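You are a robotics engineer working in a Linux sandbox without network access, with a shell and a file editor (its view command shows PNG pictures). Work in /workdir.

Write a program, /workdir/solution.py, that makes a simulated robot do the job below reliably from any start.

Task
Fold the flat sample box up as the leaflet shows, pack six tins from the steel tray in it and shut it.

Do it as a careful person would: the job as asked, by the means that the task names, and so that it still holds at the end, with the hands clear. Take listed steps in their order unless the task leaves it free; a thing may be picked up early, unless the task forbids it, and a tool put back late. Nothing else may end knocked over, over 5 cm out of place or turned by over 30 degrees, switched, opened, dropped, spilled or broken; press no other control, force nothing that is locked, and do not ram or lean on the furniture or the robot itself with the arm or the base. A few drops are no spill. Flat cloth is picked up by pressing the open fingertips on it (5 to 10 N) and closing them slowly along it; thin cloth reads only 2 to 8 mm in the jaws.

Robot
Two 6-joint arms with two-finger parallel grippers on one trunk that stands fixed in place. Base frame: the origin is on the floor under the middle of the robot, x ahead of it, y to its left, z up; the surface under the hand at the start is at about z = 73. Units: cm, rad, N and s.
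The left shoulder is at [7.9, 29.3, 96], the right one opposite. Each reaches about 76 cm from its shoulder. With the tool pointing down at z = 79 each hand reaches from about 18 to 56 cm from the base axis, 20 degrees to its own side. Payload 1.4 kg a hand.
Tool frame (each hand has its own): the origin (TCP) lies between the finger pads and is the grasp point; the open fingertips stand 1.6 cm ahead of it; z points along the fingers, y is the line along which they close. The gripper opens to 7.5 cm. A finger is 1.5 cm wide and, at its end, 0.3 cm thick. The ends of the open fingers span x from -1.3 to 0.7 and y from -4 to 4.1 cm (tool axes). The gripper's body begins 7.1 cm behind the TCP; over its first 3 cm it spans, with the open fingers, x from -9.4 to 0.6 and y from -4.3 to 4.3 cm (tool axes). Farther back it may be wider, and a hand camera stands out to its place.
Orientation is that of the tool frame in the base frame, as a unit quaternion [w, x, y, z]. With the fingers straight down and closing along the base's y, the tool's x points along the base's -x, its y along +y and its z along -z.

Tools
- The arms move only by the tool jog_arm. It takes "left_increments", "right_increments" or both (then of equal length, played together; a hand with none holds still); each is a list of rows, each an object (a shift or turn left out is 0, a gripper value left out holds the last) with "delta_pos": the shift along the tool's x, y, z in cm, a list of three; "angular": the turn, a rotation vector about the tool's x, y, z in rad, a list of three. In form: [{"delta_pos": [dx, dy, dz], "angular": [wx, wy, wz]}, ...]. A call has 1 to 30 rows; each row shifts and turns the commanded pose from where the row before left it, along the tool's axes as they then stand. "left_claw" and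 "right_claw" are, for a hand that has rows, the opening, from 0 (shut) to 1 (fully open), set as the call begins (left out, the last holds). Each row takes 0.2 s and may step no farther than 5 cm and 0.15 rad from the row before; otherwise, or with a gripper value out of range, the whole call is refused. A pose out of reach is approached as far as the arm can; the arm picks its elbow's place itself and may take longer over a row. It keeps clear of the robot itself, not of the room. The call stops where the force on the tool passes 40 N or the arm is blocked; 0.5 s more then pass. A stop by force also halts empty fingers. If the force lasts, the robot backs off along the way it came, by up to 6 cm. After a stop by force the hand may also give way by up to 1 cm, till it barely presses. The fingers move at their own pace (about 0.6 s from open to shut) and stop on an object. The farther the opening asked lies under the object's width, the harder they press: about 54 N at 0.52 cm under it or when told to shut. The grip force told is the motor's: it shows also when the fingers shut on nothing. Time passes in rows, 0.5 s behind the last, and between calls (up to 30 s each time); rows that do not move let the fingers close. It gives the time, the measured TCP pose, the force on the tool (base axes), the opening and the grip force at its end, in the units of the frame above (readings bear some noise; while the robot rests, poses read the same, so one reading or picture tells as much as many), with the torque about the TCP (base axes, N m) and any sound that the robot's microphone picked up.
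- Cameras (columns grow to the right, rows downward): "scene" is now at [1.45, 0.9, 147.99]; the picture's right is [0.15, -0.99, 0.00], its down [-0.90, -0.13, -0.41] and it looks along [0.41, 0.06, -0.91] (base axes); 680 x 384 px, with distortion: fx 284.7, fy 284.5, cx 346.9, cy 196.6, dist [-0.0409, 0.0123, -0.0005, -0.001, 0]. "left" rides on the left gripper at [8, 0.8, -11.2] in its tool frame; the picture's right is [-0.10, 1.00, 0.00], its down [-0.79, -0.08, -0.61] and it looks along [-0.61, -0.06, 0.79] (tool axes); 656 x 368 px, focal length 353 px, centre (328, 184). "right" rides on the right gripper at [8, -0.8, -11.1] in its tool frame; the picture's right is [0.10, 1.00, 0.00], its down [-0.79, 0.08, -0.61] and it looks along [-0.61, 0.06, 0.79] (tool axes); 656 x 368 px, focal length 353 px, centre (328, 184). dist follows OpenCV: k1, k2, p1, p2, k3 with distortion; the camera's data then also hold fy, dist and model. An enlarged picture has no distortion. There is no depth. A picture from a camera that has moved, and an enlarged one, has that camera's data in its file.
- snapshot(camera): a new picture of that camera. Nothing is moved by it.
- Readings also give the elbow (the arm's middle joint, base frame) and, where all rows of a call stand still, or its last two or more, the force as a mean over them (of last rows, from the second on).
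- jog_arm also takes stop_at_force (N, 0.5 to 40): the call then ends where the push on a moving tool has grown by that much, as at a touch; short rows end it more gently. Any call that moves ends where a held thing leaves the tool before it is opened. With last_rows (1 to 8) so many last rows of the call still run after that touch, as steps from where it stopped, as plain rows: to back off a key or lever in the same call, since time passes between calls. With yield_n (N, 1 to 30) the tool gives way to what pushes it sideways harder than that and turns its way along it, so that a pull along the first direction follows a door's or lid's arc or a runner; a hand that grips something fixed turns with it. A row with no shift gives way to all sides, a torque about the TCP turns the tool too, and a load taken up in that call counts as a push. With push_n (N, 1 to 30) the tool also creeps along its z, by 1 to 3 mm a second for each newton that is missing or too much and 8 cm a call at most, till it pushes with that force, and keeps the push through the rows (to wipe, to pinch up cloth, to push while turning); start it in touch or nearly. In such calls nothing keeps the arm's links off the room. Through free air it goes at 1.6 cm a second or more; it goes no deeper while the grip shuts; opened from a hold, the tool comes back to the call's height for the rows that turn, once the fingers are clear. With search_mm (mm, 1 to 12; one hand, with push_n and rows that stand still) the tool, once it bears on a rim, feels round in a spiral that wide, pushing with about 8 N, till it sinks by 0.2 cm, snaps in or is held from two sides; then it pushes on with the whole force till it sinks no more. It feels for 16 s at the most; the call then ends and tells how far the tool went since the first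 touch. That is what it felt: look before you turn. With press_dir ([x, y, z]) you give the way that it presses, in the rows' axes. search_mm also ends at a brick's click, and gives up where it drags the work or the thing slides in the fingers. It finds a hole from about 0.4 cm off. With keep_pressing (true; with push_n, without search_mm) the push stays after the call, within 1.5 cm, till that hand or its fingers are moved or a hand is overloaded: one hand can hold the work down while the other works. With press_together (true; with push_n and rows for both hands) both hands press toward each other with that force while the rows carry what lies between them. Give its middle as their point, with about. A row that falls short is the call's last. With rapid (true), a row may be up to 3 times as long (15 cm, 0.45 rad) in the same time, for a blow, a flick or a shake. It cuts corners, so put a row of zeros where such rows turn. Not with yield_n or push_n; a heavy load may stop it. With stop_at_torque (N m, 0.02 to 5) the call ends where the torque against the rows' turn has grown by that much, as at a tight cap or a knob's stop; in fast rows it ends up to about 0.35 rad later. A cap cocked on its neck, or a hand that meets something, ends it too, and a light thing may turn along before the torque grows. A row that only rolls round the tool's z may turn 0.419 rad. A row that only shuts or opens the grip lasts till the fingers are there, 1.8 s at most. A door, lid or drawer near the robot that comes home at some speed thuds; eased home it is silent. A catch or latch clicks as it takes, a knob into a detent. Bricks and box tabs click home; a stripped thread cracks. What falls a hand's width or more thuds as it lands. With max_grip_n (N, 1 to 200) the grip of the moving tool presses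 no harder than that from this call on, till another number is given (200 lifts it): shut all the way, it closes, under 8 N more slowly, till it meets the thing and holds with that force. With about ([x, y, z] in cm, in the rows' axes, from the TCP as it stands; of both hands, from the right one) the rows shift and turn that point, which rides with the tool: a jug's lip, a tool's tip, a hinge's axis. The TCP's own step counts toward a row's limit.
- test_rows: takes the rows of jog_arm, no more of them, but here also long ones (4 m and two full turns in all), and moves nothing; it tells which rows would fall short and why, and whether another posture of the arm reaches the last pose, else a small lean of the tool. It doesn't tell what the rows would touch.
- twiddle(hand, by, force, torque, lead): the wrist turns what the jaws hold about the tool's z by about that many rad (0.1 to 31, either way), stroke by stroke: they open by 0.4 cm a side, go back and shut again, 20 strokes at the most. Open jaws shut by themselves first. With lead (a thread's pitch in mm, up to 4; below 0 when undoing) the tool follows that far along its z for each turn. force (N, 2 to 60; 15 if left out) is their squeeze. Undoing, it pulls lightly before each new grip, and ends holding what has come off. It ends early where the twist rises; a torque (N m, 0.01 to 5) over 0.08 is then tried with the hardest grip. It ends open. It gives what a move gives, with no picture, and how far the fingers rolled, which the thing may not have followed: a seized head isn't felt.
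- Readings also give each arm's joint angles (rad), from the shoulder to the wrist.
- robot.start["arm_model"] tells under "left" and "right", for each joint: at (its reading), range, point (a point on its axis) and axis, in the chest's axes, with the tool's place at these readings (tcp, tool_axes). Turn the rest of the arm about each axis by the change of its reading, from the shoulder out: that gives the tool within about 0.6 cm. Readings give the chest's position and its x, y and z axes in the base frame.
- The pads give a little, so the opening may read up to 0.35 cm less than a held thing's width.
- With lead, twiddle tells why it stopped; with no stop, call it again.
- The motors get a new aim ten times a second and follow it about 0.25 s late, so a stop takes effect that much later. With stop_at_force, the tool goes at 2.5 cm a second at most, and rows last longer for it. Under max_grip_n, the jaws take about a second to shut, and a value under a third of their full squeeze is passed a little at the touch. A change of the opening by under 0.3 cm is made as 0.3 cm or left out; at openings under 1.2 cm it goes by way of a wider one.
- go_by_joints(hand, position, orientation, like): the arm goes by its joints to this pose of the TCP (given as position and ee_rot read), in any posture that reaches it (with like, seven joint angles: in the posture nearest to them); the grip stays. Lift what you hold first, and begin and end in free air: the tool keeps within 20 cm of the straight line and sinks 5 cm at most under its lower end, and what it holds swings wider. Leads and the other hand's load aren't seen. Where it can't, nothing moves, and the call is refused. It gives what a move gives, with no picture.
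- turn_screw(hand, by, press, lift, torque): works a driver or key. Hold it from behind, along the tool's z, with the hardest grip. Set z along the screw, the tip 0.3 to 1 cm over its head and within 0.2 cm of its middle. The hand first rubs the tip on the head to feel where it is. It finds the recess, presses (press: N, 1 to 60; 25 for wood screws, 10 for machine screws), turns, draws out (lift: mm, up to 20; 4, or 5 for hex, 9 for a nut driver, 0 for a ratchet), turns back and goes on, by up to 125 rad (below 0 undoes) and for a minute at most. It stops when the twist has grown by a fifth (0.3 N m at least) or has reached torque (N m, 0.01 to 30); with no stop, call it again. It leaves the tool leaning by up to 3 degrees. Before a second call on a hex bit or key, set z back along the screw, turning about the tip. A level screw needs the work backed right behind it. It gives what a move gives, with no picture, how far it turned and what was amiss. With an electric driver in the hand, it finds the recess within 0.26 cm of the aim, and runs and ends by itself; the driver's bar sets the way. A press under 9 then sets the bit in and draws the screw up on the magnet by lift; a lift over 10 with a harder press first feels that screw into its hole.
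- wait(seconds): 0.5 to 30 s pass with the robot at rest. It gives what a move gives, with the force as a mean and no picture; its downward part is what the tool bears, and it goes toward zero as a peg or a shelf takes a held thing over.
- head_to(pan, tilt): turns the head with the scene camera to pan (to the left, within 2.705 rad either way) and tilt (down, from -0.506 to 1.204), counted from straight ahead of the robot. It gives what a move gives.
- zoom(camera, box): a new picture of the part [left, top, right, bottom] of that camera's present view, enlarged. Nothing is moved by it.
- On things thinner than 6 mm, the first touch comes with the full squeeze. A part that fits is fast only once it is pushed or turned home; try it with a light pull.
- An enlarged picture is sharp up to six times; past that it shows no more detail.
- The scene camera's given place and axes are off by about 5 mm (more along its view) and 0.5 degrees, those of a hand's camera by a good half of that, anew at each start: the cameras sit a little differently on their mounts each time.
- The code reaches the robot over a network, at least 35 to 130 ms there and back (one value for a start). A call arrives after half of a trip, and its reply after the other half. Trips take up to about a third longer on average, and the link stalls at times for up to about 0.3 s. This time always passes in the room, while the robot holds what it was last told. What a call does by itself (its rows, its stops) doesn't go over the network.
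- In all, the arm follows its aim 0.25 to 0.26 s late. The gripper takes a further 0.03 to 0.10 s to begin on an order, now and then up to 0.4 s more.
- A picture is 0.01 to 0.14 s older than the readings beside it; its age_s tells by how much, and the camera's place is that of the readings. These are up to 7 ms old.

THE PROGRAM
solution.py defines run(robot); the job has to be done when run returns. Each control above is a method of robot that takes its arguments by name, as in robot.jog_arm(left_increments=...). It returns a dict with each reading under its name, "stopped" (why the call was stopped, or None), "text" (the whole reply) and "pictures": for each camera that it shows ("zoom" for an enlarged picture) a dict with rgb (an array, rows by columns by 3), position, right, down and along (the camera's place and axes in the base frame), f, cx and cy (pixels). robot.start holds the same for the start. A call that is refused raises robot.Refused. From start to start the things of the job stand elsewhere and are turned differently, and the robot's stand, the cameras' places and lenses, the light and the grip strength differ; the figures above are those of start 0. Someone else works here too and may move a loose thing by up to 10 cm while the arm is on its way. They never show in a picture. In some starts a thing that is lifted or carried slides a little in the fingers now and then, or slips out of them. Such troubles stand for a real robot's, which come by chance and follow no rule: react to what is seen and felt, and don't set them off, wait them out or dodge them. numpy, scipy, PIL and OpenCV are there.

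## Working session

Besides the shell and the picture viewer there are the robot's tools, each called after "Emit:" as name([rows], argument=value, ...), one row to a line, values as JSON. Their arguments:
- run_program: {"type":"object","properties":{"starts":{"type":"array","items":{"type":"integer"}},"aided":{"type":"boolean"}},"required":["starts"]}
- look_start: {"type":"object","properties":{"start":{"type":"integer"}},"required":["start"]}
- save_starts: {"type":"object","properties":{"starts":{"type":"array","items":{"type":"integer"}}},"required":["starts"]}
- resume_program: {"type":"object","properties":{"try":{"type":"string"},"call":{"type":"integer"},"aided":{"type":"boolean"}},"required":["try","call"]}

Start 0 reads:
t: 0.0
left_position: [35.47, 17.37, 94.3]
left_ee_rot: [0.001, 0.003, 1.0, -0.003]
left_wrist_force: [-1.6, 0.2, -0.4]
left_moment: [-0.04, 0.01, -0.01]
left_grip_width: 7.49
left_gripper_force: 0.1
left_joint angles: [0.354, 0.346, 0.0, 1.566, 1.227, 1.566, 0.351]
left_elbow: [16.29, 26.19, 120.82]
right_position: [26.35, -6.95, 98.38]
right_ee_rot: [-0.001, -0.003, 1.0, 0.002]
right_wrist_force: [-0.8, 0.1, -0.1]
right_moment: [0.04, 0.0, -0.06]
right_grip_width: 7.49
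right_gripper_force: 0.2
right_joint angles: [0.749, 0.251, 0.0, 1.525, 1.361, 1.567, 0.744]
right_elbow: [12.31, -24.18, 121.6]
chest position: [0.0, 0.01, 96.01]
chest axes: [[1.0, 0.0, 0.0], [0.0, 1.0, 0.0], [0.0, 0.0, 1.0]]
head pan, tilt: [0.147, 1.148]
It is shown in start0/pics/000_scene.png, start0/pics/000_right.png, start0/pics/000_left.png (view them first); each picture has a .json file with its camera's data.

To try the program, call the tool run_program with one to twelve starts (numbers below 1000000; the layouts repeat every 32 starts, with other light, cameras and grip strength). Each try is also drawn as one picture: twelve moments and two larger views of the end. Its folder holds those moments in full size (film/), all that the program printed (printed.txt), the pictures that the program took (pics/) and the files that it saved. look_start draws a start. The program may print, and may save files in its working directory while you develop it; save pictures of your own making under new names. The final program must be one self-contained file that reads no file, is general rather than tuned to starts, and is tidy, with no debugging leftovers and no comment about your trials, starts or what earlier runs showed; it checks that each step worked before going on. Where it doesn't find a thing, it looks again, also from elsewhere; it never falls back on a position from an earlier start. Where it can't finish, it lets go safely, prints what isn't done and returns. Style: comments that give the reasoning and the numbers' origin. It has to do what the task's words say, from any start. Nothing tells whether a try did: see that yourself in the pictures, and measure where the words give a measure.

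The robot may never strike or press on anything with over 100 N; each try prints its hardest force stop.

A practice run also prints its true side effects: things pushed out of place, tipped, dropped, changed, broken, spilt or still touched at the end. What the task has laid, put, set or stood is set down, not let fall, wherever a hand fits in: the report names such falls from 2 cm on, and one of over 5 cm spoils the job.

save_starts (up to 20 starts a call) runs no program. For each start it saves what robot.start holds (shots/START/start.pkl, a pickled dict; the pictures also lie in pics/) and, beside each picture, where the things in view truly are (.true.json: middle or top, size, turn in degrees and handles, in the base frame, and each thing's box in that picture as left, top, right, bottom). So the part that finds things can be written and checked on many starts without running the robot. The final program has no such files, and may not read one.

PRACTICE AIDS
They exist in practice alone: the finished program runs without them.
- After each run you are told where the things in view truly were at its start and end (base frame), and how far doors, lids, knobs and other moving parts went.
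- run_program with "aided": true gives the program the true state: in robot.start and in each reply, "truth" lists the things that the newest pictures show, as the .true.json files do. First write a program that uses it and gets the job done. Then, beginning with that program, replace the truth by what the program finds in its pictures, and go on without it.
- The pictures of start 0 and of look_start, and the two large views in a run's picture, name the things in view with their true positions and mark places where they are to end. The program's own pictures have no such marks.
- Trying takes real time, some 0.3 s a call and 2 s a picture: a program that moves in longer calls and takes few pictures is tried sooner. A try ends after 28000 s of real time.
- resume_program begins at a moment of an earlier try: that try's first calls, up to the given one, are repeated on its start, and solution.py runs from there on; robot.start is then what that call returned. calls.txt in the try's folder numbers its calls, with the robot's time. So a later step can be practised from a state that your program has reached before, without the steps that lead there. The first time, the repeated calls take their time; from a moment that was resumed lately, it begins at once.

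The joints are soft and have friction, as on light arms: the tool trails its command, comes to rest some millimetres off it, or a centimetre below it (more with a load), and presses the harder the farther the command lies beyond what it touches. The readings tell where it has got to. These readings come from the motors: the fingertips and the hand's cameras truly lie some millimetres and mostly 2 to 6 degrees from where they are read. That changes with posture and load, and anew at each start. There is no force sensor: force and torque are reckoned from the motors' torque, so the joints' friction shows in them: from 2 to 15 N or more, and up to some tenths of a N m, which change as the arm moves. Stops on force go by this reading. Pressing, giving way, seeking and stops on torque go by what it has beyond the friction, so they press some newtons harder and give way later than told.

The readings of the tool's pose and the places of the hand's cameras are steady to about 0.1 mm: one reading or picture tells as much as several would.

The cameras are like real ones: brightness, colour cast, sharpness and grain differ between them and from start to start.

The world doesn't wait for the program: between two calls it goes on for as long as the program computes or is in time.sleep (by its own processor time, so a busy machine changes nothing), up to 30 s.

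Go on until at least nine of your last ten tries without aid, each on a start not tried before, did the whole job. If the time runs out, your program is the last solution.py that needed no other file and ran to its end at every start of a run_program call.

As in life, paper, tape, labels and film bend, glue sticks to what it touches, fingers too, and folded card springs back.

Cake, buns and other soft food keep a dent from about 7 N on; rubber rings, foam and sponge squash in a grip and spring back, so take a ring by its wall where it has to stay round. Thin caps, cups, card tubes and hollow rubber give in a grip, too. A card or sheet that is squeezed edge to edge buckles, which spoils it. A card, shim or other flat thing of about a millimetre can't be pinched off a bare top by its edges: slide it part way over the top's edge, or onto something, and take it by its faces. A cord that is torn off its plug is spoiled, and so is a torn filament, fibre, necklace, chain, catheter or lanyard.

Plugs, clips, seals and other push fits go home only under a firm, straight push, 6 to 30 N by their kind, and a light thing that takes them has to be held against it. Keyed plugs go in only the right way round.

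```bash
cd /workdir; ls -laR . | head -50; for f in start0/pics/*.json; do echo $f; cat $f; echo; done; nproc; free -g; python3 -V
```

```text
.:
total 16
drwxr-xr-x  4 agent agent 4096 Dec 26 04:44 .
drwxr-xr-x 22 root  root  4096 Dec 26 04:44 ..
drwxr-xr-x  2 agent agent 4096 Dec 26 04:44 pics
drwxr-xr-x  3 agent agent 4096 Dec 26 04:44 start0

./pics:
total 8
drwxr-xr-x 2 agent agent 4096 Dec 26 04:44 .
drwxr-xr-x 4 agent agent 4096 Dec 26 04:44 ..

./start0:
total 12
drwxr-xr-x 3 agent agent 4096 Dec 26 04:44 .
drwxr-xr-x 4 agent agent 4096 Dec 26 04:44 ..
drwxr-xr-x 2 agent agent 4096 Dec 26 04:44 pics

./start0/pics:
total 1112
drwxr-xr-x 2 agent agent   4096 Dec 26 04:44 .
drwxr-xr-x 3 agent agent   4096 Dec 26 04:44 ..
-rw-r--r-- 1 agent agent    198 Jan  1  1970 000_left.json
-rw-r--r-- 1 agent agent 393364 Jan  1  1970 000_left.png
-rw-r--r-- 1 agent agent    195 Jan  1  1970 000_right.json
-rw-r--r-- 1 agent agent 319707 Jan  1  1970 000_right.png
-rw-r--r-- 1 agent agent    272 Jan  1  1970 000_scene.json
-rw-r--r-- 1 agent agent 395730 Jan  1  1970 000_scene.png
start0/pics/000_left.json
{"position": [27.34, 18.25, 105.49], "right": [0.1022, 0.9947, -0.0059], "down": [0.7847, -0.0769, 0.6152], "along": [0.6116, -0.0675, -0.7884], "f": 352.8, "cx": 328.0, "cy": 184.0, "age_s": 0.115}
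start0/pics/000_right.json
{"position": [18.35, -7.76, 109.6], "right": [-0.1027, 0.9947, 0.0047], "down": [0.7867, 0.0784, 0.6124], "along": [0.6088, 0.0666, -0.7906], "f": 352.8, "cx": 328.0, "cy": 184.0, "age_s": 0.134}
start0/pics/000_scene.json
{"position": [1.45, 0.9, 147.99], "right": [0.1462, -0.9893, 0.0], "down": [-0.9025, -0.1334, -0.4095], "along": [0.4051, 0.0599, -0.9123], "f": 284.7, "cx": 346.9, "cy": 196.6, "fy": 284.5, "dist": [-0.0409, 0.0123, -0.0005, -0.001, 0], "model": "radial", "age_s": 0.113}
2
               total        used        free      shared  buff/cache   available
Mem:               3           0           3           0           0           3
Swap:              0           0           0
Python 3.13.15
```

View /workdir/start0/pics/000_scene.png

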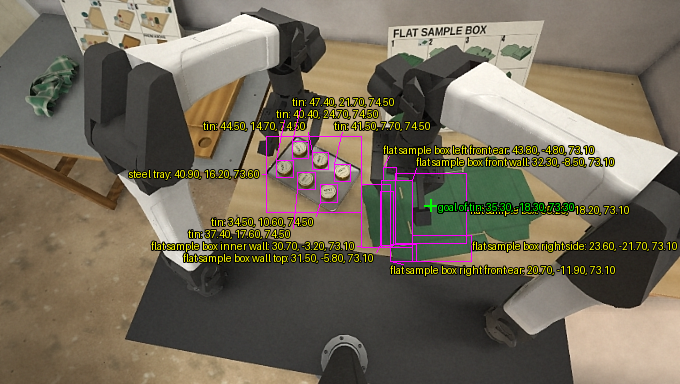

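View /workdir/start0/pics/000_right.png

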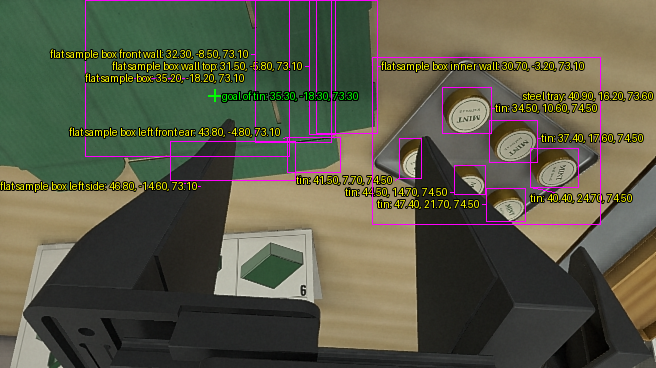

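View /workdir/start0/pics/000_left.png

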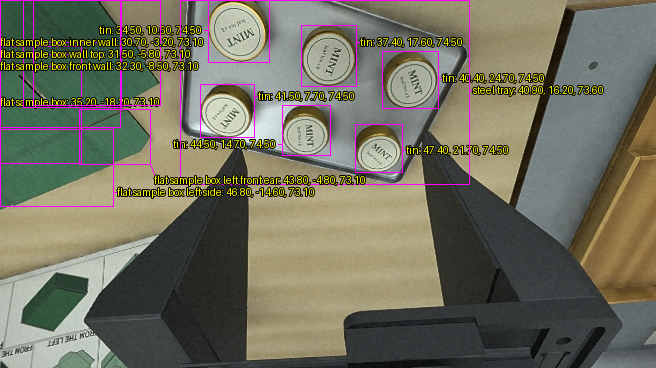

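Emit:
save_starts(starts=[0,1,2,3,4,5,6,7,8,9,10,11,12,13,14,15])

```text
shots/0: start.pkl, pics/000_scene.true.json, pics/000_right.true.json, pics/000_left.true.json
shots/1: start.pkl, pics/000_scene.true.json, pics/000_right.true.json, pics/000_left.true.json
shots/2: start.pkl, pics/000_scene.true.json, pics/000_right.true.json, pics/000_left.true.json
shots/3: start.pkl, pics/000_scene.true.json, pics/000_right.true.json, pics/000_left.true.json
shots/4: start.pkl, pics/000_scene.true.json, pics/000_right.true.json, pics/000_left.true.json
shots/5: start.pkl, pics/000_scene.true.json, pics/000_right.true.json, pics/000_left.true.json
shots/6: start.pkl, pics/000_scene.true.json, pics/000_right.true.json, pics/000_left.true.json
shots/7: start.pkl, pics/000_scene.true.json, pics/000_right.true.json, pics/000_left.true.json
shots/8: start.pkl, pics/000_scene.true.json, pics/000_right.true.json, pics/000_left.true.json
shots/9: start.pkl, pics/000_scene.true.json, pics/000_right.true.json, pics/000_left.true.json
shots/10: start.pkl, pics/000_scene.true.json, pics/000_right.true.json, pics/000_left.true.json
shots/11: start.pkl, pics/000_scene.true.json, pics/000_right.true.json, pics/000_left.true.json
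shots/12: start.pkl, pics/000_scene.true.json, pics/000_right.true.json, pics/000_left.true.json
shots/13: start.pkl, pics/000_scene.true.json, pics/000_right.true.json, pics/000_left.true.json
shots/14: start.pkl, pics/000_scene.true.json, pics/000_right.true.json, pics/000_left.true.json
shots/15: start.pkl, pics/000_scene.true.json, pics/000_right.true.json, pics/000_left.true.json
```

```bash
cd /workdir; ls -R shots | head -30; cat shots/0/pics/*scene*.true.json; python3 -c "
import pickle
d=pickle.load(open('shots/0/start.pkl','rb'))
for k,v in d.items():
    if k=='pictures':
        for c,p in v.items(): print(c,{a:(b if a!='rgb' else b.shape) for a,b in p.items()})
    else: print(k,repr(v))
"
```

```text
shots:
0
1
10
11
12
13
14
15
2
3
4
5
6
7
8
9

shots/0:
pics
start.pkl

shots/0/pics:
000_left.json
000_left.png
000_left.true.json
000_right.json
000_right.png
000_right.true.json
000_scene.json
{"time_s": 0.0, "things": [{"name": "flat sample box", "centre": [35.2, -18.2, 73.1], "size": [19.3, 15.3, 0.3], "yaw": -163.0, "tilt": 0, "foot_top_z": [73.0, 73.3], "box": [395, 173, 466, 243]}, {"name": "tin", "centre": [34.5, 10.6, 74.5], "size": [4.6, 4.6, 2.2], "yaw": -73.0, "tilt": 0, "foot_top_z": [73.4, 75.6], "box": [320, 184, 337, 202]}, {"name": "flat sample box inside", "top": [35.3, -18.3, 73.3], "size": [16.6, 11.6], "yaw": -163.0}, {"name": "tin", "centre": [41.5, 7.7, 74.5], "size": [4.6, 4.6, 2.2], "yaw": -50.0, "tilt": 0, "foot_top_z": [73.4, 75.6], "box": [334, 164, 350, 181]}, {"name": "tin", "centre": [37.4, 17.6, 74.5], "size": [4.6, 4.6, 2.2], "yaw": -27.0, "tilt": 0, "foot_top_z": [73.4, 75.6], "box": [297, 172, 315, 189]}, {"name": "tin", "centre": [44.5, 14.7, 74.5], "size": [4.6, 4.6, 2.2], "yaw": -4.0, "tilt": 0, "foot_top_z": [73.4, 75.6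], "box": [312, 152, 328, 169]}, {"name": "tin", "centre": [40.4, 24.7, 74.5], "size": [4.6, 4.6, 2.2], "yaw": 19.0, "tilt": 0, "foot_top_z": [73.4, 75.6], "box": [276, 160, 293, 177]}, {"name": "tin", "centre": [47.4, 21.7, 74.5], "size": [4.6, 4.6, 2.2], "yaw": 42.0, "tilt": 0, "foot_top_z": [73.4, 75.6], "box": [292, 141, 308, 158]}, {"name": "steel tray", "centre": [40.9, 16.2, 73.6], "size": [16.0, 24.0, 1.2], "yaw": -23.0, "tilt": 0, "foot_top_z": [73.0, 74.2], "box": [266, 136, 361, 212]}, {"name": "flat sample box wall top", "centre": [31.5, -5.8, 73.1], "moves": "turns", "axis": [0.96, 0.29, 0.0], "pivot": [31.6, -6.1, 73.1], "now": -0.0, "shut_open": [90.0, 0.0], "box": [380, 191, 393, 245]}, {"name": "flat sample box inner wall", "centre": [30.7, -3.2, 73.1], "handles": [[30.2, -1.6, 73.1]], "moves": "turns", "axis": [0.96, 0.29, 0.0], "pivot": [31.4, -5.5, 73.1], "now": 0.0, "shut_open": [90.0, 0.0], "box": [361, 184, 390, 247]}, {"name": "flat sample box front wall", "centre": [32.3, -8.5, 73.1], "moves": "turns", "axis": [0.96, 0.29, 0.0], "pivot": [33.0, -10.8, 73.1], "now": -0.0, "shut_open": [90.0, 0.0], "box": [381, 180, 412, 247]}, {"name": "flat sample box right front ear", "centre": [20.7, -11.9, 73.1], "handles": [[20.4, -9.6, 73.1]], "moves": "turns", "axis": [0.96, 0.29, 0.0], "pivot": [21.5, -14.7, 73.1], "now": -0.0, "shut_open": [90.0, 0.0], "box": [390, 244, 416, 261]}, {"name": "flat sample box right side", "centre": [23.6, -21.7, 73.1], "moves": "turns", "axis": [-0.29, 0.96, 0.0], "pivot": [26.0, -21.0, 73.1], "now": 0.0, "shut_open": [90.0, 0.0], "box": [412, 235, 471, 261]}, {"name": "flat sample box left front ear", "centre": [43.8, -4.8, 73.1], "handles": [[42.2, -2.9, 73.1]], "moves": "turns", "axis": [0.96, 0.29, 0.0], "pivot": [44.8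, -7.6, 73.1], "now": -0.0, "shut_open": [90.0, 0.0], "box": [383, 167, 396, 180]}, {"name": "flat sample box left side", "centre": [46.8, -14.6, 73.1], "moves": "turns", "axis": [0.29, -0.96, 0.0], "pivot": [44.5, -15.4, 73.1], "now": 0.0, "shut_open": [90.0, 0.0]}]}stopped None
text 't: 0.0\nleft_position: [35.47, 17.37, 94.3]\nleft_ee_rot: [0.001, 0.003, 1.0, -0.003]\nleft_wrist_force: [-1.6, 0.2, -0.4]\nleft_moment: [-0.04, 0.01, -0.01]\nleft_grip_width: 7.49\nleft_gripper_force: 0.1\nleft_joint angles: [0.354, 0.346, 0.0, 1.566, 1.227, 1.566, 0.351]\nleft_elbow: [16.29, 26.19, 120.82]\nright_position: [26.35, -6.95, 98.38]\nright_ee_rot: [-0.001, -0.003, 1.0, 0.002]\nright_wrist_force: [-0.8, 0.1, -0.1]\nright_moment: [0.04, 0.0, -0.06]\nright_grip_width: 7.49\nright_gripper_force: 0.2\nright_joint angles: [0.749, 0.251, 0.0, 1.525, 1.361, 1.567, 0.744]\nright_elbow: [12.31, -24.18, 121.6]\nchest position: [0.0, 0.01, 96.01]\nchest axes: [[1.0, 0.0, 0.0], [0.0, 1.0, 0.0], [0.0, 0.0, 1.0]]\nhead pan, tilt: [0.147, 1.148]'
t 0.0
left_position [35.47, 17.37, 94.3]
left_ee_rot [0.001, 0.003, 1.0, -0.003]
left_wrist_force [-1.6, 0.2, -0.4]
left_moment [-0.04, 0.01, -0.01]
left_grip_width 7.49
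left_gripper_force 0.1
left_joint angles [0.354, 0.346, 0.0, 1.566, 1.227, 1.566, 0.351]
left_elbow [16.29, 26.19, 120.82]
right_position [26.35, -6.95, 98.38]
right_ee_rot [-0.001, -0.003, 1.0, 0.002]
right_wrist_force [-0.8, 0.1, -0.1]
right_moment [0.04, 0.0, -0.06]
right_grip_width 7.49
right_gripper_force 0.2
right_joint angles [0.749, 0.251, 0.0, 1.525, 1.361, 1.567, 0.744]
right_elbow [12.31, -24.18, 121.6]
chest position [0.0, 0.01, 96.01]
chest axes [[1.0, 0.0, 0.0], [0.0, 1.0, 0.0], [0.0, 0.0, 1.0]]
head pan, tilt [0.147, 1.148]
scene {'position': array([  1.45,   0.9 , 147.99]), 'right': array([ 0.1462, -0.9893,  0.    ]), 'down': array([-0.9025, -0.1334, -0.4095]), 'along': array([ 0.4051,  0.0599, -0.9123]), 'f': 284.7, 'cx': 346.9, 'cy': 196.6, 'fy': 284.5, 'dist': array([-0.0409,  0.0123, -0.0005, -0.001 ,  0.    ]), 'model': 'radial', 'age_s': 0.113, 'rgb': (384, 680, 3)}
right {'position': array([ 18.35,  -7.76, 109.6 ]), 'right': array([-0.1027,  0.9947,  0.0047]), 'down': array([0.7867, 0.0784, 0.6124]), 'along': array([ 0.6088,  0.0666, -0.7906]), 'f': 352.8, 'cx': 328.0, 'cy': 184.0, 'age_s': 0.134, 'rgb': (368, 656, 3)}
left {'position': array([ 27.34,  18.25, 105.49]), 'right': array([ 0.1022,  0.9947, -0.0059]), 'down': array([ 0.7847, -0.0769,  0.6152]), 'along': array([ 0.6116, -0.0675, -0.7884]), 'f': 352.8, 'cx': 328.0, 'cy': 184.0, 'age_s': 0.115, 'rgb': (368, 656, 3)}
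arm_model {'left': {'at': [0.355, 0.34523, 0.0, 1.56556, 1.22662, 1.56556, 0.35029], 'range': [[-2.58309, 3.01942], [-1.53589, 2.05949], [0.0, 0.0], [0.03491, 3.05433], [-1.53589, 1.53589], [0.03491, 3.10669], [-2.05949, 2.05949]], 'point': [[6.0, 30.0, -4.09], [7.87, 29.3, 0.0], [7.87, 29.3, 0.0], [16.25, 26.2, 24.84], [39.79, 17.47, 22.33], [43.52, 16.09, 14.95], [39.82, 17.44, 11.4]], 'axis': [[0.0, 0.0, -1.0], [0.3476, 0.9376, 0.0], [0.0, 0.0, 0.0], [0.3476, 0.9376, 0.0], [0.3476, 0.9376, 0.0], [0.9376, -0.3476, 0.0042], [-0.0021, 0.0064, 1.0]], 'slides': [False, False, False, False, False, False, False], 'tcp': [35.45, 17.38, -1.71], 'tool_axes': [[-1.0, 0.0048, -0.0021], [0.0048, 1.0, -0.0064], [0.0021, -0.0064, -1.0]]}, 'right': {'at': [0.74875, 0.2522, 0.0, 1.52559, 1.36188, 1.56678, 0.74351], 'range': [[-2.58309, 3.01942], [-1.53589, 2.05949], [0.0, 0.0], [0.03491, 3.05433], [-1.53589, 1.53589], [0.03491, 3.10669], [-2.05949, 2.05949]], 'point': [[6.0, -30.0, -4.09], [7.46, -28.64, 0.0], [7.46, -28.64, 0.0], [12.29, -24.15, 25.56], [30.76, -6.99, 26.4], [33.66, -4.3, 19.01], [30.76, -6.97, 15.47]], 'axis': [[0.0, 0.0, 1.0], [-0.6807, 0.7326, 0.0], [0.0, 0.0, 0.0], [-0.6807, 0.7326, 0.0], [-0.6807, 0.7326, 0.0], [-0.7326, -0.6807, -0.0018], [-0.0015, 0.0042, -1.0]], 'slides': [False, False, False, False, False, False, False], 'tcp': [26.35, -6.94, 2.38], 'tool_axes': [[-1.0, -0.0051, 0.0014], [-0.0051, 1.0, 0.0042], [-0.0015, 0.0042, -1.0]]}}
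```

Emit:
save_starts(starts=[16,17,18,19,20,21,22,23,24,25,26,27,28,29,30,31])

```text
shots/16: start.pkl, pics/000_scene.true.json, pics/000_right.true.json, pics/000_left.true.json
shots/17: start.pkl, pics/000_scene.true.json, pics/000_right.true.json, pics/000_left.true.json
shots/18: start.pkl, pics/000_scene.true.json, pics/000_right.true.json, pics/000_left.true.json
shots/19: start.pkl, pics/000_scene.true.json, pics/000_right.true.json, pics/000_left.true.json
shots/20: start.pkl, pics/000_scene.true.json, pics/000_right.true.json, pics/000_left.true.json
shots/21: start.pkl, pics/000_scene.true.json, pics/000_right.true.json, pics/000_left.true.json
shots/22: start.pkl, pics/000_scene.true.json, pics/000_right.true.json, pics/000_left.true.json
shots/23: start.pkl, pics/000_scene.true.json, pics/000_right.true.json, pics/000_left.true.json
shots/24: start.pkl, pics/000_scene.true.json, pics/000_right.true.json, pics/000_left.true.json
shots/25: start.pkl, pics/000_scene.true.json, pics/000_right.true.json, pics/000_left.true.json
shots/26: start.pkl, pics/000_scene.true.json, pics/000_right.true.json, pics/000_left.true.json
shots/27: start.pkl, pics/000_scene.true.json, pics/000_right.true.json, pics/000_left.true.json
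shots/28: start.pkl, pics/000_scene.true.json, pics/000_right.true.json, pics/000_left.true.json
shots/29: start.pkl, pics/000_scene.true.json, pics/000_right.true.json, pics/000_left.true.json
shots/30: start.pkl, pics/000_scene.true.json, pics/000_right.true.json, pics/000_left.true.json
shots/31: start.pkl, pics/000_scene.true.json, pics/000_right.true.json, pics/000_left.true.json
```

```bash
cd /workdir; cat > tools_summ.py <<'E'
import json,pickle,glob,numpy as np
for s in range(32):
    T={}
    tins=[]
    for c in ['scene','left','right']:
        for t in json.load(open(f'shots/{s}/pics/000_{c}.true.json'))['things']:
            if t['name']=='tin':
                if t['centre'] not in tins: tins.append(t['centre'])
            T.setdefault(t['name'],t)
    d=pickle.load(open(f'shots/{s}/start.pkl','rb'))
    b=T['flat sample box'];tr=T['steel tray']
    print(s,b['centre'],b['size'],b['yaw'],'| tray',tr['centre'],tr['size'],tr['yaw'],len(tins),T['tin']['size'],T['flat sample box inside']['size'],d['left_position'],d['right_position'],d['chest position'])
    if s<3: print(list(T))
E
python3 tools_summ.py
python3 -c "
from PIL import Image
for k in range(2):
    W=Image.new('RGB',(680*3,384*3))
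    for i in range(9):
        W.paste(Image.open(f'shots/{k*9+i}/pics/000_scene.png'),(680*(i%3),384*(i//3)))
    W.save(f'/tmp/m{k}.png')
"
```

```text
0 [35.2, -18.2, 73.1] [19.3, 15.3, 0.3] -163.0 | tray [40.9, 16.2, 73.6] [16.0, 24.0, 1.2] -23.0 6 [4.6, 4.6, 2.2] [16.6, 11.6] [35.47, 17.37, 94.3] [26.35, -6.95, 98.38] [0.0, 0.01, 96.01]
['flat sample box', 'tin', 'flat sample box inside', 'steel tray', 'flat sample box wall top', 'flat sample box inner wall', 'flat sample box front wall', 'flat sample box right front ear', 'flat sample box right side', 'flat sample box left front ear', 'flat sample box left side']
1 [46.2, -3.3, 73.1] [19.3, 15.3, 0.3] 165.0 | tray [44.5, 26.2, 73.6] [16.0, 24.0, 1.2] 102.0 6 [4.6, 4.6, 2.2] [16.6, 11.6] [28.73, 26.98, 102.0] [27.44, -0.17, 94.39] [0.0, -0.0, 96.0]
['flat sample box', 'tin', 'flat sample box inside', 'flat sample box right side', 'flat sample box right back ear', 'flat sample box right front ear', 'flat sample box right lid wing', 'flat sample box back wall', 'flat sample box front wall', 'flat sample box wall top', 'steel tray']Traceback (most recent call last):
  File "/workdir/tools_summ.py", line 12, in <module>
    print(s,b['centre'],b['size'],b['yaw'],'| tray',tr['centre'],tr['size'],tr['yaw'],len(tins),T['tin']['size'],T['flat sample box inside']['size'],d['left_position'],d['right_position'],d['chest position'])
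                                                                                                                 ~^^^^^^^^^^^^^^^^^^^^^^^^^^
KeyError: 'flat sample box inside'
```

View /tmp/m0.png

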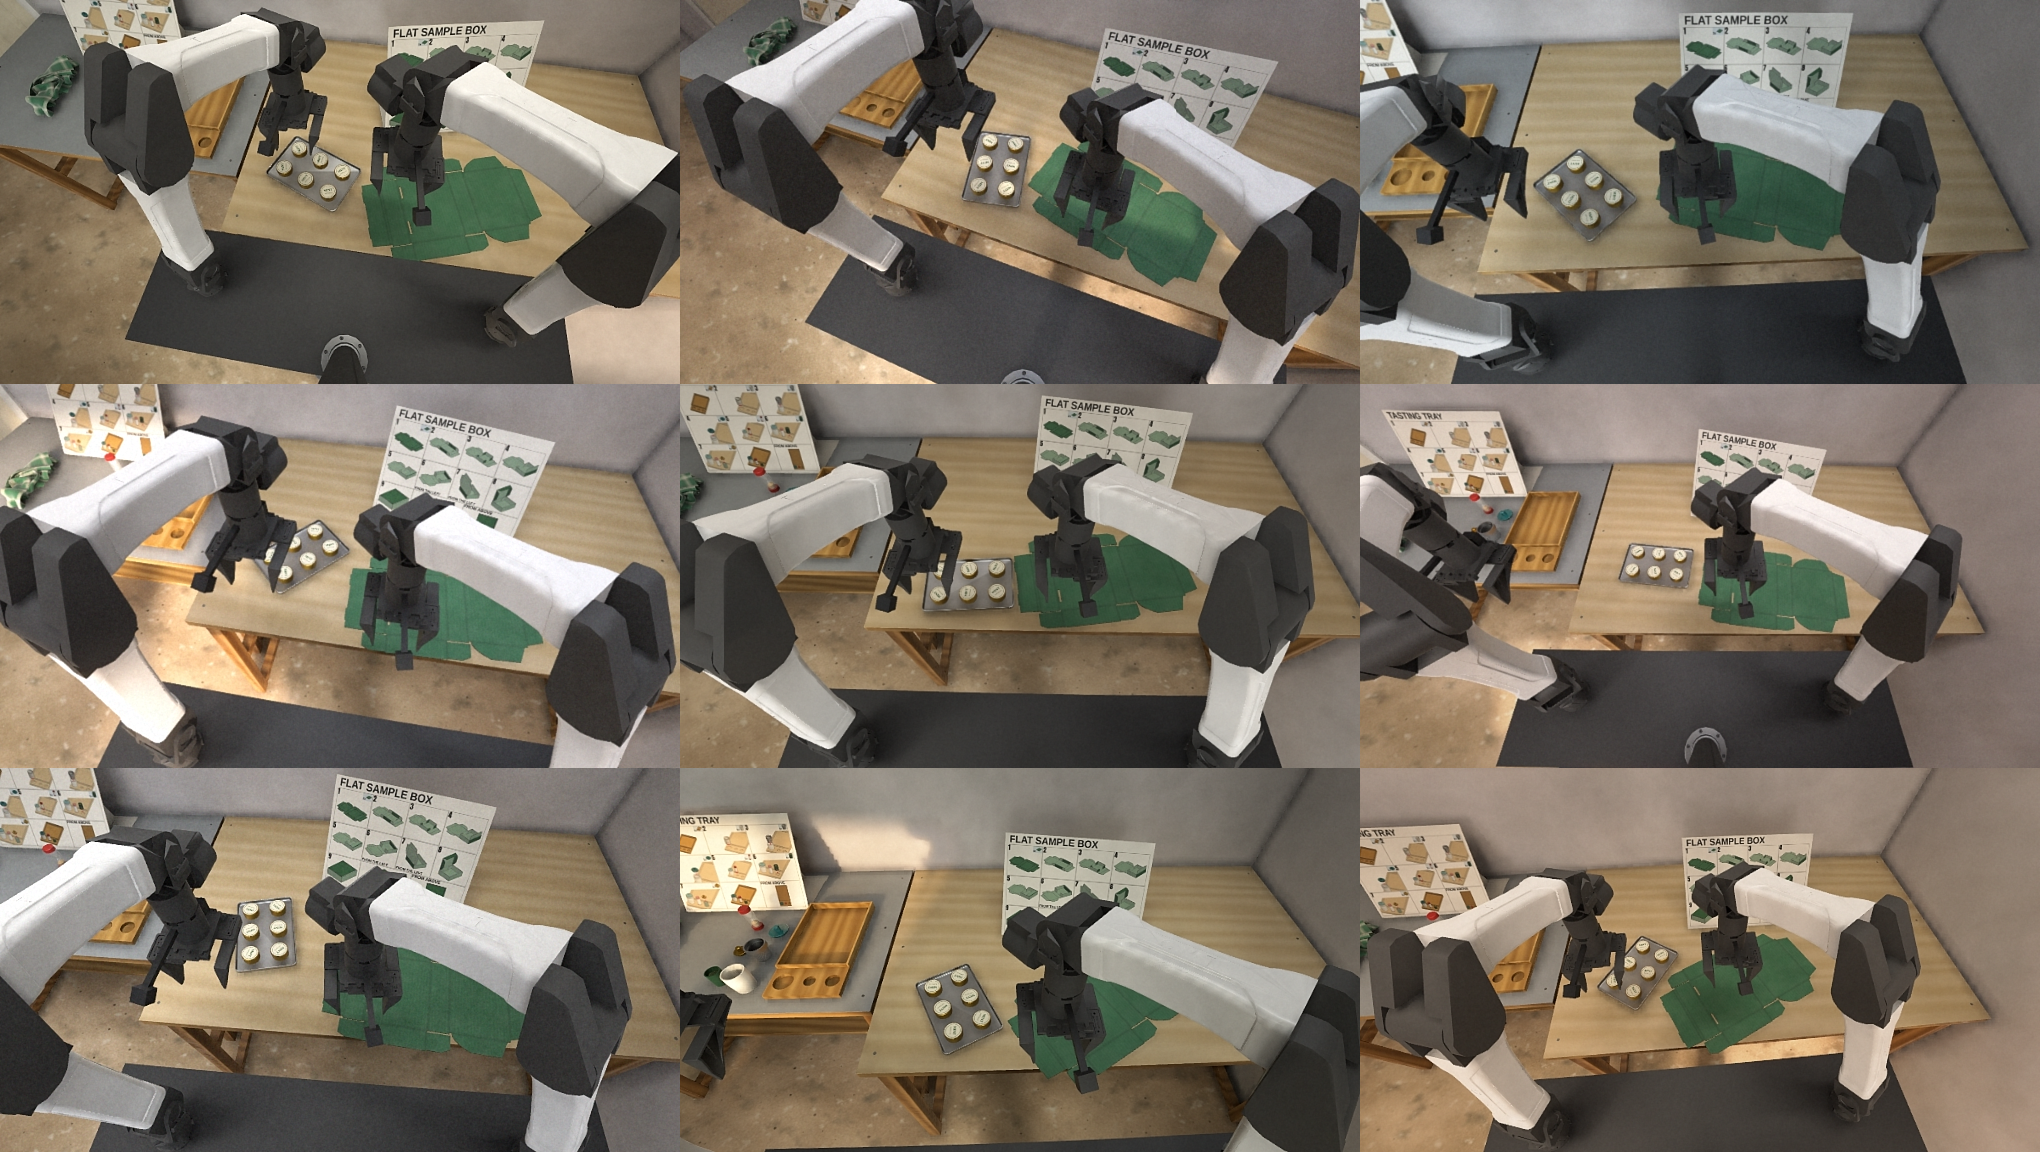

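```bash
cd /workdir; mkdir -p dev; mv tools_summ.py dev/summ.py; cat > dev/summ.py <<'E'
import json,pickle,glob,numpy as np
allT={}
for s in range(32):
    T={}
    tins=[]
    for c in ['scene','left','right']:
        for t in json.load(open(f'shots/{s}/pics/000_{c}.true.json'))['things']:
            if t['name']=='tin':
                if t['centre'] not in tins: tins.append(t['centre'])
            T.setdefault(t['name'],t)
    d=pickle.load(open(f'shots/{s}/start.pkl','rb'))
    b=T.get('flat sample box',{});tr=T.get('steel tray',{})
    print(s,b.get('centre'),b.get('size'),round((b.get('yaw',0)%360)-180),'| tray',tr.get('centre'),tr.get('yaw'),len(tins),T['tin']['size'],d['left_position'],d['right_position'])
    if b:
      a=np.radians(b['yaw']);R=np.array([[np.cos(a),-np.sin(a),0],[np.sin(a),np.cos(a),0],[0,0,1]])
      for n,t in T.items():
        if 'pivot' in t:
            f=lambda p:(np.array(p)-b['centre'])@R
            allT.setdefault(n,[]).append(np.r_[f(t['centre']),f(t['pivot']),np.array(t['axis'])@R,f(t['handles'][0]) if 'handles' in t else [0,0,0],t['shut_open']])
        else: allT.setdefault(n,[])
np.set_printoptions(precision=2,suppress=True,linewidth=200)
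for n,v in allT.items():
    print(n,len(v),np.mean(v,0) if v else '')
E
python3 dev/summ.py
```

```text
0 [35.2, -18.2, 73.1] [19.3, 15.3, 0.3] 17 | tray [40.9, 16.2, 73.6] -23.0 6 [4.6, 4.6, 2.2] [35.47, 17.37, 94.3] [26.35, -6.95, 98.38]
1 [46.2, -3.3, 73.1] [19.3, 15.3, 0.3] -15 | tray [44.5, 26.2, 73.6] 102.0 6 [4.6, 4.6, 2.2] [28.73, 26.98, 102.0] [27.44, -0.17, 94.39]
2 [45.8, -8.0, 73.1] [19.3, 15.3, 0.3] -16 | tray [44.4, 30.2, 73.6] 136.0 6 [4.6, 4.6, 2.2] [28.76, 36.74, 94.25] [27.31, 0.62, 94.3]
3 [48.9, -9.9, 73.1] [19.3, 15.3, 0.3] 2 | tray None None 6 [4.6, 4.6, 2.2] [32.45, 22.74, 99.9] [27.22, -2.3, 94.42]
4 [50.8, -13.6, 73.1] [19.3, 15.3, 0.3] 8 | tray [47.6, 17.2, 73.6] 4.0 6 [4.6, 4.6, 2.2] [33.69, 20.71, 94.29] [32.88, -6.72, 94.32]
5 [41.0, -16.2, 73.1] [19.3, 15.3, 0.3] -7 | tray None None 6 [4.6, 4.6, 2.2] [23.69, 48.59, 99.92] [26.74, -6.08, 98.42]
6 [42.6, -9.8, 73.1] [19.3, 15.3, 0.3] -6 | tray None None 6 [4.6, 4.6, 2.2] [28.67, 27.33, 98.17] [27.33, -1.01, 94.3]
7 [48.8, -17.4, 73.1] [19.3, 15.3, 0.3] 31 | tray None None 6 [4.6, 4.6, 2.2] [23.46, 48.9, 100.72] [26.62, -6.74, 98.72]
8 [39.9, -9.2, 73.1] [19.3, 15.3, 0.3] 26 | tray [50.6, 17.6, 73.6] -124.0 6 [4.6, 4.6, 2.2] [33.9, 20.67, 94.27] [32.42, -8.03, 94.31]
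9 [38.7, -15.8, 73.1] [19.3, 15.3, 0.3] 22 | tray None None 6 [4.6, 4.6, 2.2] [28.36, 57.2, 94.31] [31.74, -10.36, 94.32]
10 [38.3, -23.4, 73.1] [19.3, 15.3, 0.3] 3 | tray None None 6 [4.6, 4.6, 2.2] [30.3, 14.35, 101.45] [36.52, -15.16, 94.28]
11 [33.4, -8.3, 73.1] [19.3, 15.3, 0.3] 13 | tray [34.1, 27.7, 73.6] 61.0 6 [4.6, 4.6, 2.2] [29.68, 32.55, 100.21] [27.27, 0.89, 94.35]
12 [47.9, -20.1, 73.1] [19.3, 15.3, 0.3] 2 | tray None None 6 [4.6, 4.6, 2.2] [24.99, 47.44, 98.97] [31.78, -10.6, 97.77]
13 [47.1, -26.9, 73.1] [19.3, 15.3, 0.3] 35 | tray None None 6 [4.6, 4.6, 2.2] [26.6, 45.88, 96.29] [34.81, -18.68, 94.31]
14 [45.2, -5.4, 73.1] [19.3, 15.3, 0.3] -25 | tray [52.7, 22.0, 73.6] -99.0 6 [4.6, 4.6, 2.2] [35.73, 25.33, 94.27] [26.73, -6.15, 98.54]
15 [44.3, -13.4, 73.1] [19.3, 15.3, 0.3] -6 | tray [45.0, 16.6, 73.6] -114.0 6 [4.6, 4.6, 2.2] [33.78, 20.74, 94.25] [31.54, -11.17, 96.34]
16 [36.9, -8.8, 73.1] [19.3, 15.3, 0.3] -8 | tray None None 6 [4.6, 4.6, 2.2] [24.77, 30.74, 102.62] [27.15, 1.13, 94.33]
17 [44.1, -15.6, 73.1] [19.3, 15.3, 0.3] 14 | tray [46.9, 19.9, 73.6] -88.0 6 [4.6, 4.6, 2.2] [35.67, 23.9, 94.29] [26.59, -6.22, 100.53]
18 [42.4, -25.9, 73.1] [19.3, 15.3, 0.3] -4 | tray [46.7, 16.1, 73.6] 136.0 6 [4.6, 4.6, 2.2] [35.32, 24.66, 94.27] [32.04, -9.57, 94.3]
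19 [44.5, -16.5, 73.1] [19.3, 15.3, 0.3] -27 | tray None None 6 [4.6, 4.6, 2.2] [29.66, 55.88, 94.32] [31.53, -10.96, 94.32]
20 [54.5, -13.9, 73.1] [19.3, 15.3, 0.3] -29 | tray [55.9, 21.3, 73.6] -172.0 6 [4.6, 4.6, 2.2] [36.76, 23.35, 94.29] [26.66, -6.68, 100.01]
21 [35.1, -16.9, 73.1] [19.3, 15.3, 0.3] -22 | tray [33.6, 15.3, 73.6] -99.0 6 [4.6, 4.6, 2.2] [29.18, 16.21, 98.11] [26.6, -6.05, 99.98]
22 [42.2, -7.5, 73.1] [19.3, 15.3, 0.3] -4 | tray None None 6 [4.6, 4.6, 2.2] [30.69, 25.12, 101.84] [27.03, -4.6, 98.55]
23 [46.0, -27.2, 73.1] [19.3, 15.3, 0.3] -6 | tray None None 6 [4.6, 4.6, 2.2] [25.75, 46.42, 97.38] [36.18, -15.78, 94.4]
24 [39.5, -13.9, 73.1] [19.3, 15.3, 0.3] 13 | tray [37.9, 19.6, 73.6] 95.0 6 [4.6, 4.6, 2.2] [32.02, 23.14, 94.28] [27.01, -3.98, 94.31]
25 [44.3, -6.1, 73.1] [19.3, 15.3, 0.3] -27 | tray None None 6 [4.6, 4.6, 2.2] [21.07, 51.1, 99.9] [27.21, -3.02, 98.24]
26 [49.3, -24.7, 73.1] [19.3, 15.3, 0.3] -4 | tray [56.4, 8.3, 73.6] -61.0 6 [4.6, 4.6, 2.2] [36.26, 15.73, 94.37] [30.04, -14.51, 101.92]
27 [51.1, -23.6, 73.1] [19.3, 15.3, 0.3] -28 | tray [57.0, 11.2, 73.6] 40.0 6 [4.6, 4.6, 2.2] [29.93, 15.07, 99.98] [29.96, -14.4, 100.63]
28 [52.4, -24.8, 73.1] [19.3, 15.3, 0.3] 6 | tray [45.2, 9.7, 73.6] -153.0 6 [4.6, 4.6, 2.2] [25.71, 46.7, 96.22] [36.23, -15.7, 94.32]
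29 [51.6, -12.6, 73.1] [19.3, 15.3, 0.3] -3 | tray [54.7, 18.6, 73.6] -88.0 6 [4.6, 4.6, 2.2] [30.59, 25.13, 94.23] [26.67, -6.55, 98.69]
30 [44.4, -30.2, 73.1] [19.3, 15.3, 0.3] 9 | tray [37.3, 2.5, 73.6] -90.0 6 [4.6, 4.6, 2.2] [32.86, 6.42, 94.3] [31.99, -23.22, 98.91]
31 [48.8, -10.2, 73.1] [19.3, 15.3, 0.3] -27 | tray None None 6 [4.6, 4.6, 2.2] [30.9, 24.79, 101.09] [27.1, -4.35, 100.03]
flat sample box 0 
tin 0 
flat sample box inside 0 
steel tray 0 
flat sample box wall top 31 [ -0.01 -12.9    0.     0.01 -12.56   0.    -1.     0.     0.     0.     0.     0.    90.     0.  ]
flat sample box inner wall 28 [ -0.01 -15.65   0.    -0.   -13.24   0.    -1.     0.     0.    -0.   -17.27   0.    90.     0.  ]
flat sample box front wall 30 [ -0.01 -10.13   0.     0.01  -7.66   0.    -1.     0.     0.     0.     0.     0.    90.     0.  ]
flat sample box right front ear 32 [ 12.1  -10.25   0.    12.17  -7.32   0.    -1.     0.     0.    11.67 -12.52   0.    90.     0.  ]
flat sample box right side 32 [12.12 -0.    0.    9.65  0.01  0.   -0.   -1.    0.    0.    0.    0.   90.    0.  ]
flat sample box left front ear 13 [-12.11 -10.26   0.   -12.19  -7.32   0.    -1.     0.     0.   -11.13 -12.52   0.    90.     0.  ]
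flat sample box left side 6 [-12.13  -0.     0.    -9.66   0.02   0.     0.     1.     0.     0.     0.     0.    90.     0.  ]
flat sample box right back ear 27 [12.09 10.08  0.   12.18  7.33  0.    1.   -0.    0.   11.68 12.16  0.   90.    0.  ]
flat sample box right lid wing 12 [11.08 20.06  0.    9.21 19.74  0.   -0.   -1.    0.   12.51 21.18  0.   90.    0.  ]
flat sample box back wall 26 [ 0.01 10.13  0.    0.    7.67  0.    1.   -0.    0.    0.    0.    0.   90.    0.  ]
flat sample box lid 3 [ 0.13 19.72  0.    0.07 12.57  0.    1.   -0.01  0.    0.    0.    0.   90.    0.  ]
```

```bash
cd /workdir; cat > solution.py <<'E'
import numpy as np
from scipy.spatial.transform import Rotation as Rot
from PIL import Image
def R_of(q): return Rot.from_quat([q[1],q[2],q[3],q[0]]).as_matrix()
def rows_to(p0,R0,p1,R1,step=4,astep=0.12):
    rv=Rot.from_matrix(R0.T@R1).as_rotvec()
    n=int(max(1,np.ceil(np.linalg.norm(p1-p0)/step),np.ceil(np.linalg.norm(rv)/astep)))
    rows=[];R=R0
    for i in range(n):
        rows.append({'delta_pos':list(R.T@(p1-p0)/n),'angular':list(rv/n)})
        R=R@Rot.from_rotvec(rv/n).as_matrix()
    return rows
def run(robot):
    s=robot.start
    D=np.diag([-1.,1,-1])
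    r=robot.jog_arm(right_increments=rows_to(np.array(s['right_position']),R_of(s['right_ee_rot']),np.array([22,-50,105.]),Rot.from_euler('z',-0.8).as_matrix()@D))
    print(r['text']); print(list(r), list(r['pictures']))
    r=robot.jog_arm(left_increments=rows_to(np.array(s['left_position']),R_of(s['left_ee_rot']),np.array([22,50,105.]),Rot.from_euler('z',0.8).as_matrix()@D))
    print(r['text'])
    r=robot.head_to(pan=0,tilt=1.0)
    print(r['text'], list(r['pictures']))
    r=robot.snapshot(camera='scene')
    print(r['text'])
    p=r['pictures']['scene']
    for t in r.get('truth',[]): print(t)
    r=robot.zoom(camera='scene',box=[320,40,560,200])
    print(r['text'])
    for y in (50,95,140):
      for x in (330,400,470):
        r=robot.zoom(camera='scene',box=[x,y,x+100,y+60])
    r=robot.zoom(camera='scene',box=[280,170,580,340])
E
```

```text
(no output)
```

Emit:
run_program(starts=[3], aided=true)

```text
start 3: the program ran to its end; ended at 7 s after 15 calls; force stops 0; side effects: none; picture: runs/003_start3/film.png
truly, at the start (base frame, cm): flat sample box middle [48.9, -9.9, 73.1], turned -178.0 degrees; tin middle [56.9, 20.7, 74.5], turned -114.0 degrees; flat sample box inside top [48.9, -10.1, 73.3], turned -178.0 degrees; tin middle [62.4, 15.5, 74.5], turned -68.0 degrees; tin middle [67.6, 21.0, 74.5], turned -91.0 degrees; tin middle [51.3, 25.9, 74.5], turned -160.0 degrees; tin middle [62.1, 26.2, 74.5], turned -137.0 degrees; tin middle [56.5, 31.4, 74.5], turned 177.0 degrees; flat sample box right front ear middle [36.4, -0.1, 73.1], turned to -0.0 degrees (shut 90.0, open 0.0); flat sample box right side middle [36.8, -10.3, 73.1], turned to 0.0 degrees (shut 90.0, open 0.0); flat sample box right back ear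 middle [37.1, -20.4, 73.1], turned to 0.0 degrees (shut 90.0, open 0.0); flat sample box front wall middle [48.5, 0.2, 73.1], turned to -0.0 degrees (shut 90.0, open 0.0); flat sample box wall top middle [48.4, 3.0, 73.1], turned to -0.0 degrees (shut 90.0, open 0.0); flat sample box inner wall middle [48.4, 5.7, 73.1], turned to 0.0 degrees (shut 90.0, open 0.0); flat sample box back wall middle [49.2, -20.1, 73.1], turned to -0.0 degrees (shut 90.0, open 0.0); flat sample box right lid wing middle [38.5, -30.3, 73.1], turned to 0.0 degrees (shut 90.0, open 0.0)
truly, at the end (base frame, cm): flat sample box middle [48.9, -9.9, 73.1], turned -178.0 degrees; tin middle [56.9, 20.7, 74.5], turned -114.0 degrees; flat sample box inside top [48.9, -10.1, 73.3], turned -178.0 degrees; tin middle [62.4, 15.5, 74.5], turned -68.0 degrees; tin middle [67.6, 21.0, 74.5], turned -91.0 degrees; tin middle [51.3, 25.9, 74.5], turned -160.0 degrees; tin middle [62.1, 26.2, 74.5], turned -137.0 degrees; tin middle [56.5, 31.4, 74.5], turned 177.0 degrees; flat sample box right lid wing middle [38.5, -30.3, 73.1], turned to 0.0 degrees (shut 90.0, open 0.0); flat sample box lid flap middle [49.8, -38.8, 73.1], turned to 0.0 degrees (shut 90.0, open 0.0); flat sample box right back ear middle [37.1, -20.4, 73.1], turned to 0.0 degrees (shut 90.0, open 0.0); flat sample box lid middle [49.5, -29.7, 73.1], turned to 0.0 degrees (shut 90.0, open 0.0)
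truly, parts that move: flat sample box right front ear turns from 90 (shut) to 0 (open) degrees: -0 at the start, -0 to -0 on the way, -0 at the end; flat sample box right side turns from 90 (shut) to 0 (open) degrees: 0 at the start, 0 to 0 on the way, 0 at the end; flat sample box right back ear turns from 90 (shut) to 0 (open) degrees: 0 at the start, 0 to 0 on the way, 0 at the end; flat sample box front wall turns from 90 (shut) to 0 (open) degrees: -0 at the start, -0 to -0 on the way, -0 at the end; flat sample box wall top turns from 90 (shut) to 0 (open) degrees: -0 at the start, -0 to -0 on the way, -0 at the end; flat sample box inner wall turns from 90 (shut) to 0 (open) degrees: 0 at the start, 0 to 0 on the way, 0 at the end; flat sample box back wall turns from 90 (shut) to 0 (open) degrees: -0 at the start, -0 to -0 on the way, -0 at the end; flat sample box right lid wing turns from 90 (shut) to 0 (open) degrees: 0 at the start, 0 to 0 on the way, 0 at the end
]
left_moment: [0.02, -0.05, 0.02]
left_grip_width: 7.49
left_gripper_force: 0.1
left_joint angles: [-0.62, 0.026, 0.0, 1.581, 1.525, 1.574, -0.014]
left_elbow: [8.2, 31.48, 122.41]
right_position: [22.51, -44.81, 103.42]
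right_ee_rot: [0.003, 0.349, 0.937, -0.004]
right_wrist_force: [-0.4, -0.5, -2.2]
right_moment: [-0.06, -0.04, -0.04]
right_grip_width: 7.49
right_gripper_force: 0.0
right_joint angles: [-0.724, -0.014, 0.0, 1.621, 1.524, 1.576, -0.014]
right_elbow: [7.2, -31.1, 122.4]
chest position: [-0.01, -0.01, 96.01]
chest axes: [[1.0, 0.0, 0.0], [0.0, 1.0, 0.0], [0.0, 0.0, 1.0]]
head pan, tilt: [0.0, 1.002] []
taken
{'name': 'flat sample box', 'centre': [48.9, -9.9, 73.1], 'size': [19.3, 15.3, 0.3], 'yaw': -178.0, 'tilt': 0, 'foot_top_z': [73.0, 73.3]}
{'name': 'tin', 'centre': [56.9, 20.7, 74.5], 'size': [4.6, 4.6, 2.2], 'yaw': -114.0, 'tilt': 0, 'foot_top_z': [73.4, 75.6]}
{'name': 'flat sample box inside', 'top': [48.9, -10.1, 73.3], 'size': [16.6, 11.6], 'yaw': -178.0}
{'name': 'tin', 'centre': [62.4, 15.5, 74.5], 'size': [4.6, 4.6, 2.2], 'yaw': -68.0, 'tilt': 0, 'foot_top_z': [73.4, 75.6]}
{'name': 'tin', 'centre': [67.6, 21.0, 74.5], 'size': [4.6, 4.6, 2.2], 'yaw': -91.0, 'tilt': 0, 'foot_top_z': [73.4, 75.6]}
{'name': 'tin', 'centre': [51.3, 25.9, 74.5], 'size': [4.6, 4.6, 2.2], 'yaw': -160.0, 'tilt': 0, 'foot_top_z': [73.4, 75.6]}
{'name': 'tin', 'centre': [62.1, 26.2, 74.5], 'size': [4.6, 4.6, 2.2], 'yaw': -137.0, 'tilt': 0, 'foot_top_z': [73.4, 75.6]}
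{'name': 'tin', 'centre': [56.5, 31.4, 74.5], 'size': [4.6, 4.6, 2.2], 'yaw': 177.0, 'tilt': 0, 'foot_top_z': [73.4, 75.6]}
{'name': 'flat sample box right lid wing', 'centre': [38.5, -30.3, 73.1], 'handles': [[37.1, -31.5, 73.1]], 'moves': 'turns', 'axis': [-0.03, 1.0, 0.0], 'pivot': [40.3, -30.0, 73.1], 'now': 0.0, 'shut_open': [90.0, 0.0]}
{'name': 'flat sample box lid flap', 'centre': [49.8, -38.8, 73.1], 'handles': [[49.9, -40.1, 73.1]], 'moves': 'turns', 'axis': [-1.0, -0.03, 0.0], 'pivot': [49.8, -36.8, 73.1], 'now': 0.0, 'shut_open': [90.0, 0.0]}
{'name': 'flat sample box right back ear', 'centre': [37.1, -20.4, 73.1], 'handles': [[37.6, -22.5, 73.1]], 'moves': 'turns', 'axis': [-1.0, -0.03, 0.0], 'pivot': [37.0, -17.7, 73.1], 'now': 0.0, 'shut_open': [90.0, 0.0]}
{'name': 'flat sample box lid', 'centre': [49.5, -29.7, 73.1], 'moves': 'turns', 'axis': [-1.0, -0.03, 0.0], 'pivot': [49.3, -22.5, 73.1], 'now': 0.0, 'shut_open': [90.0, 0.0]}
2.35 times; it has an f, cx and cy of its own
```

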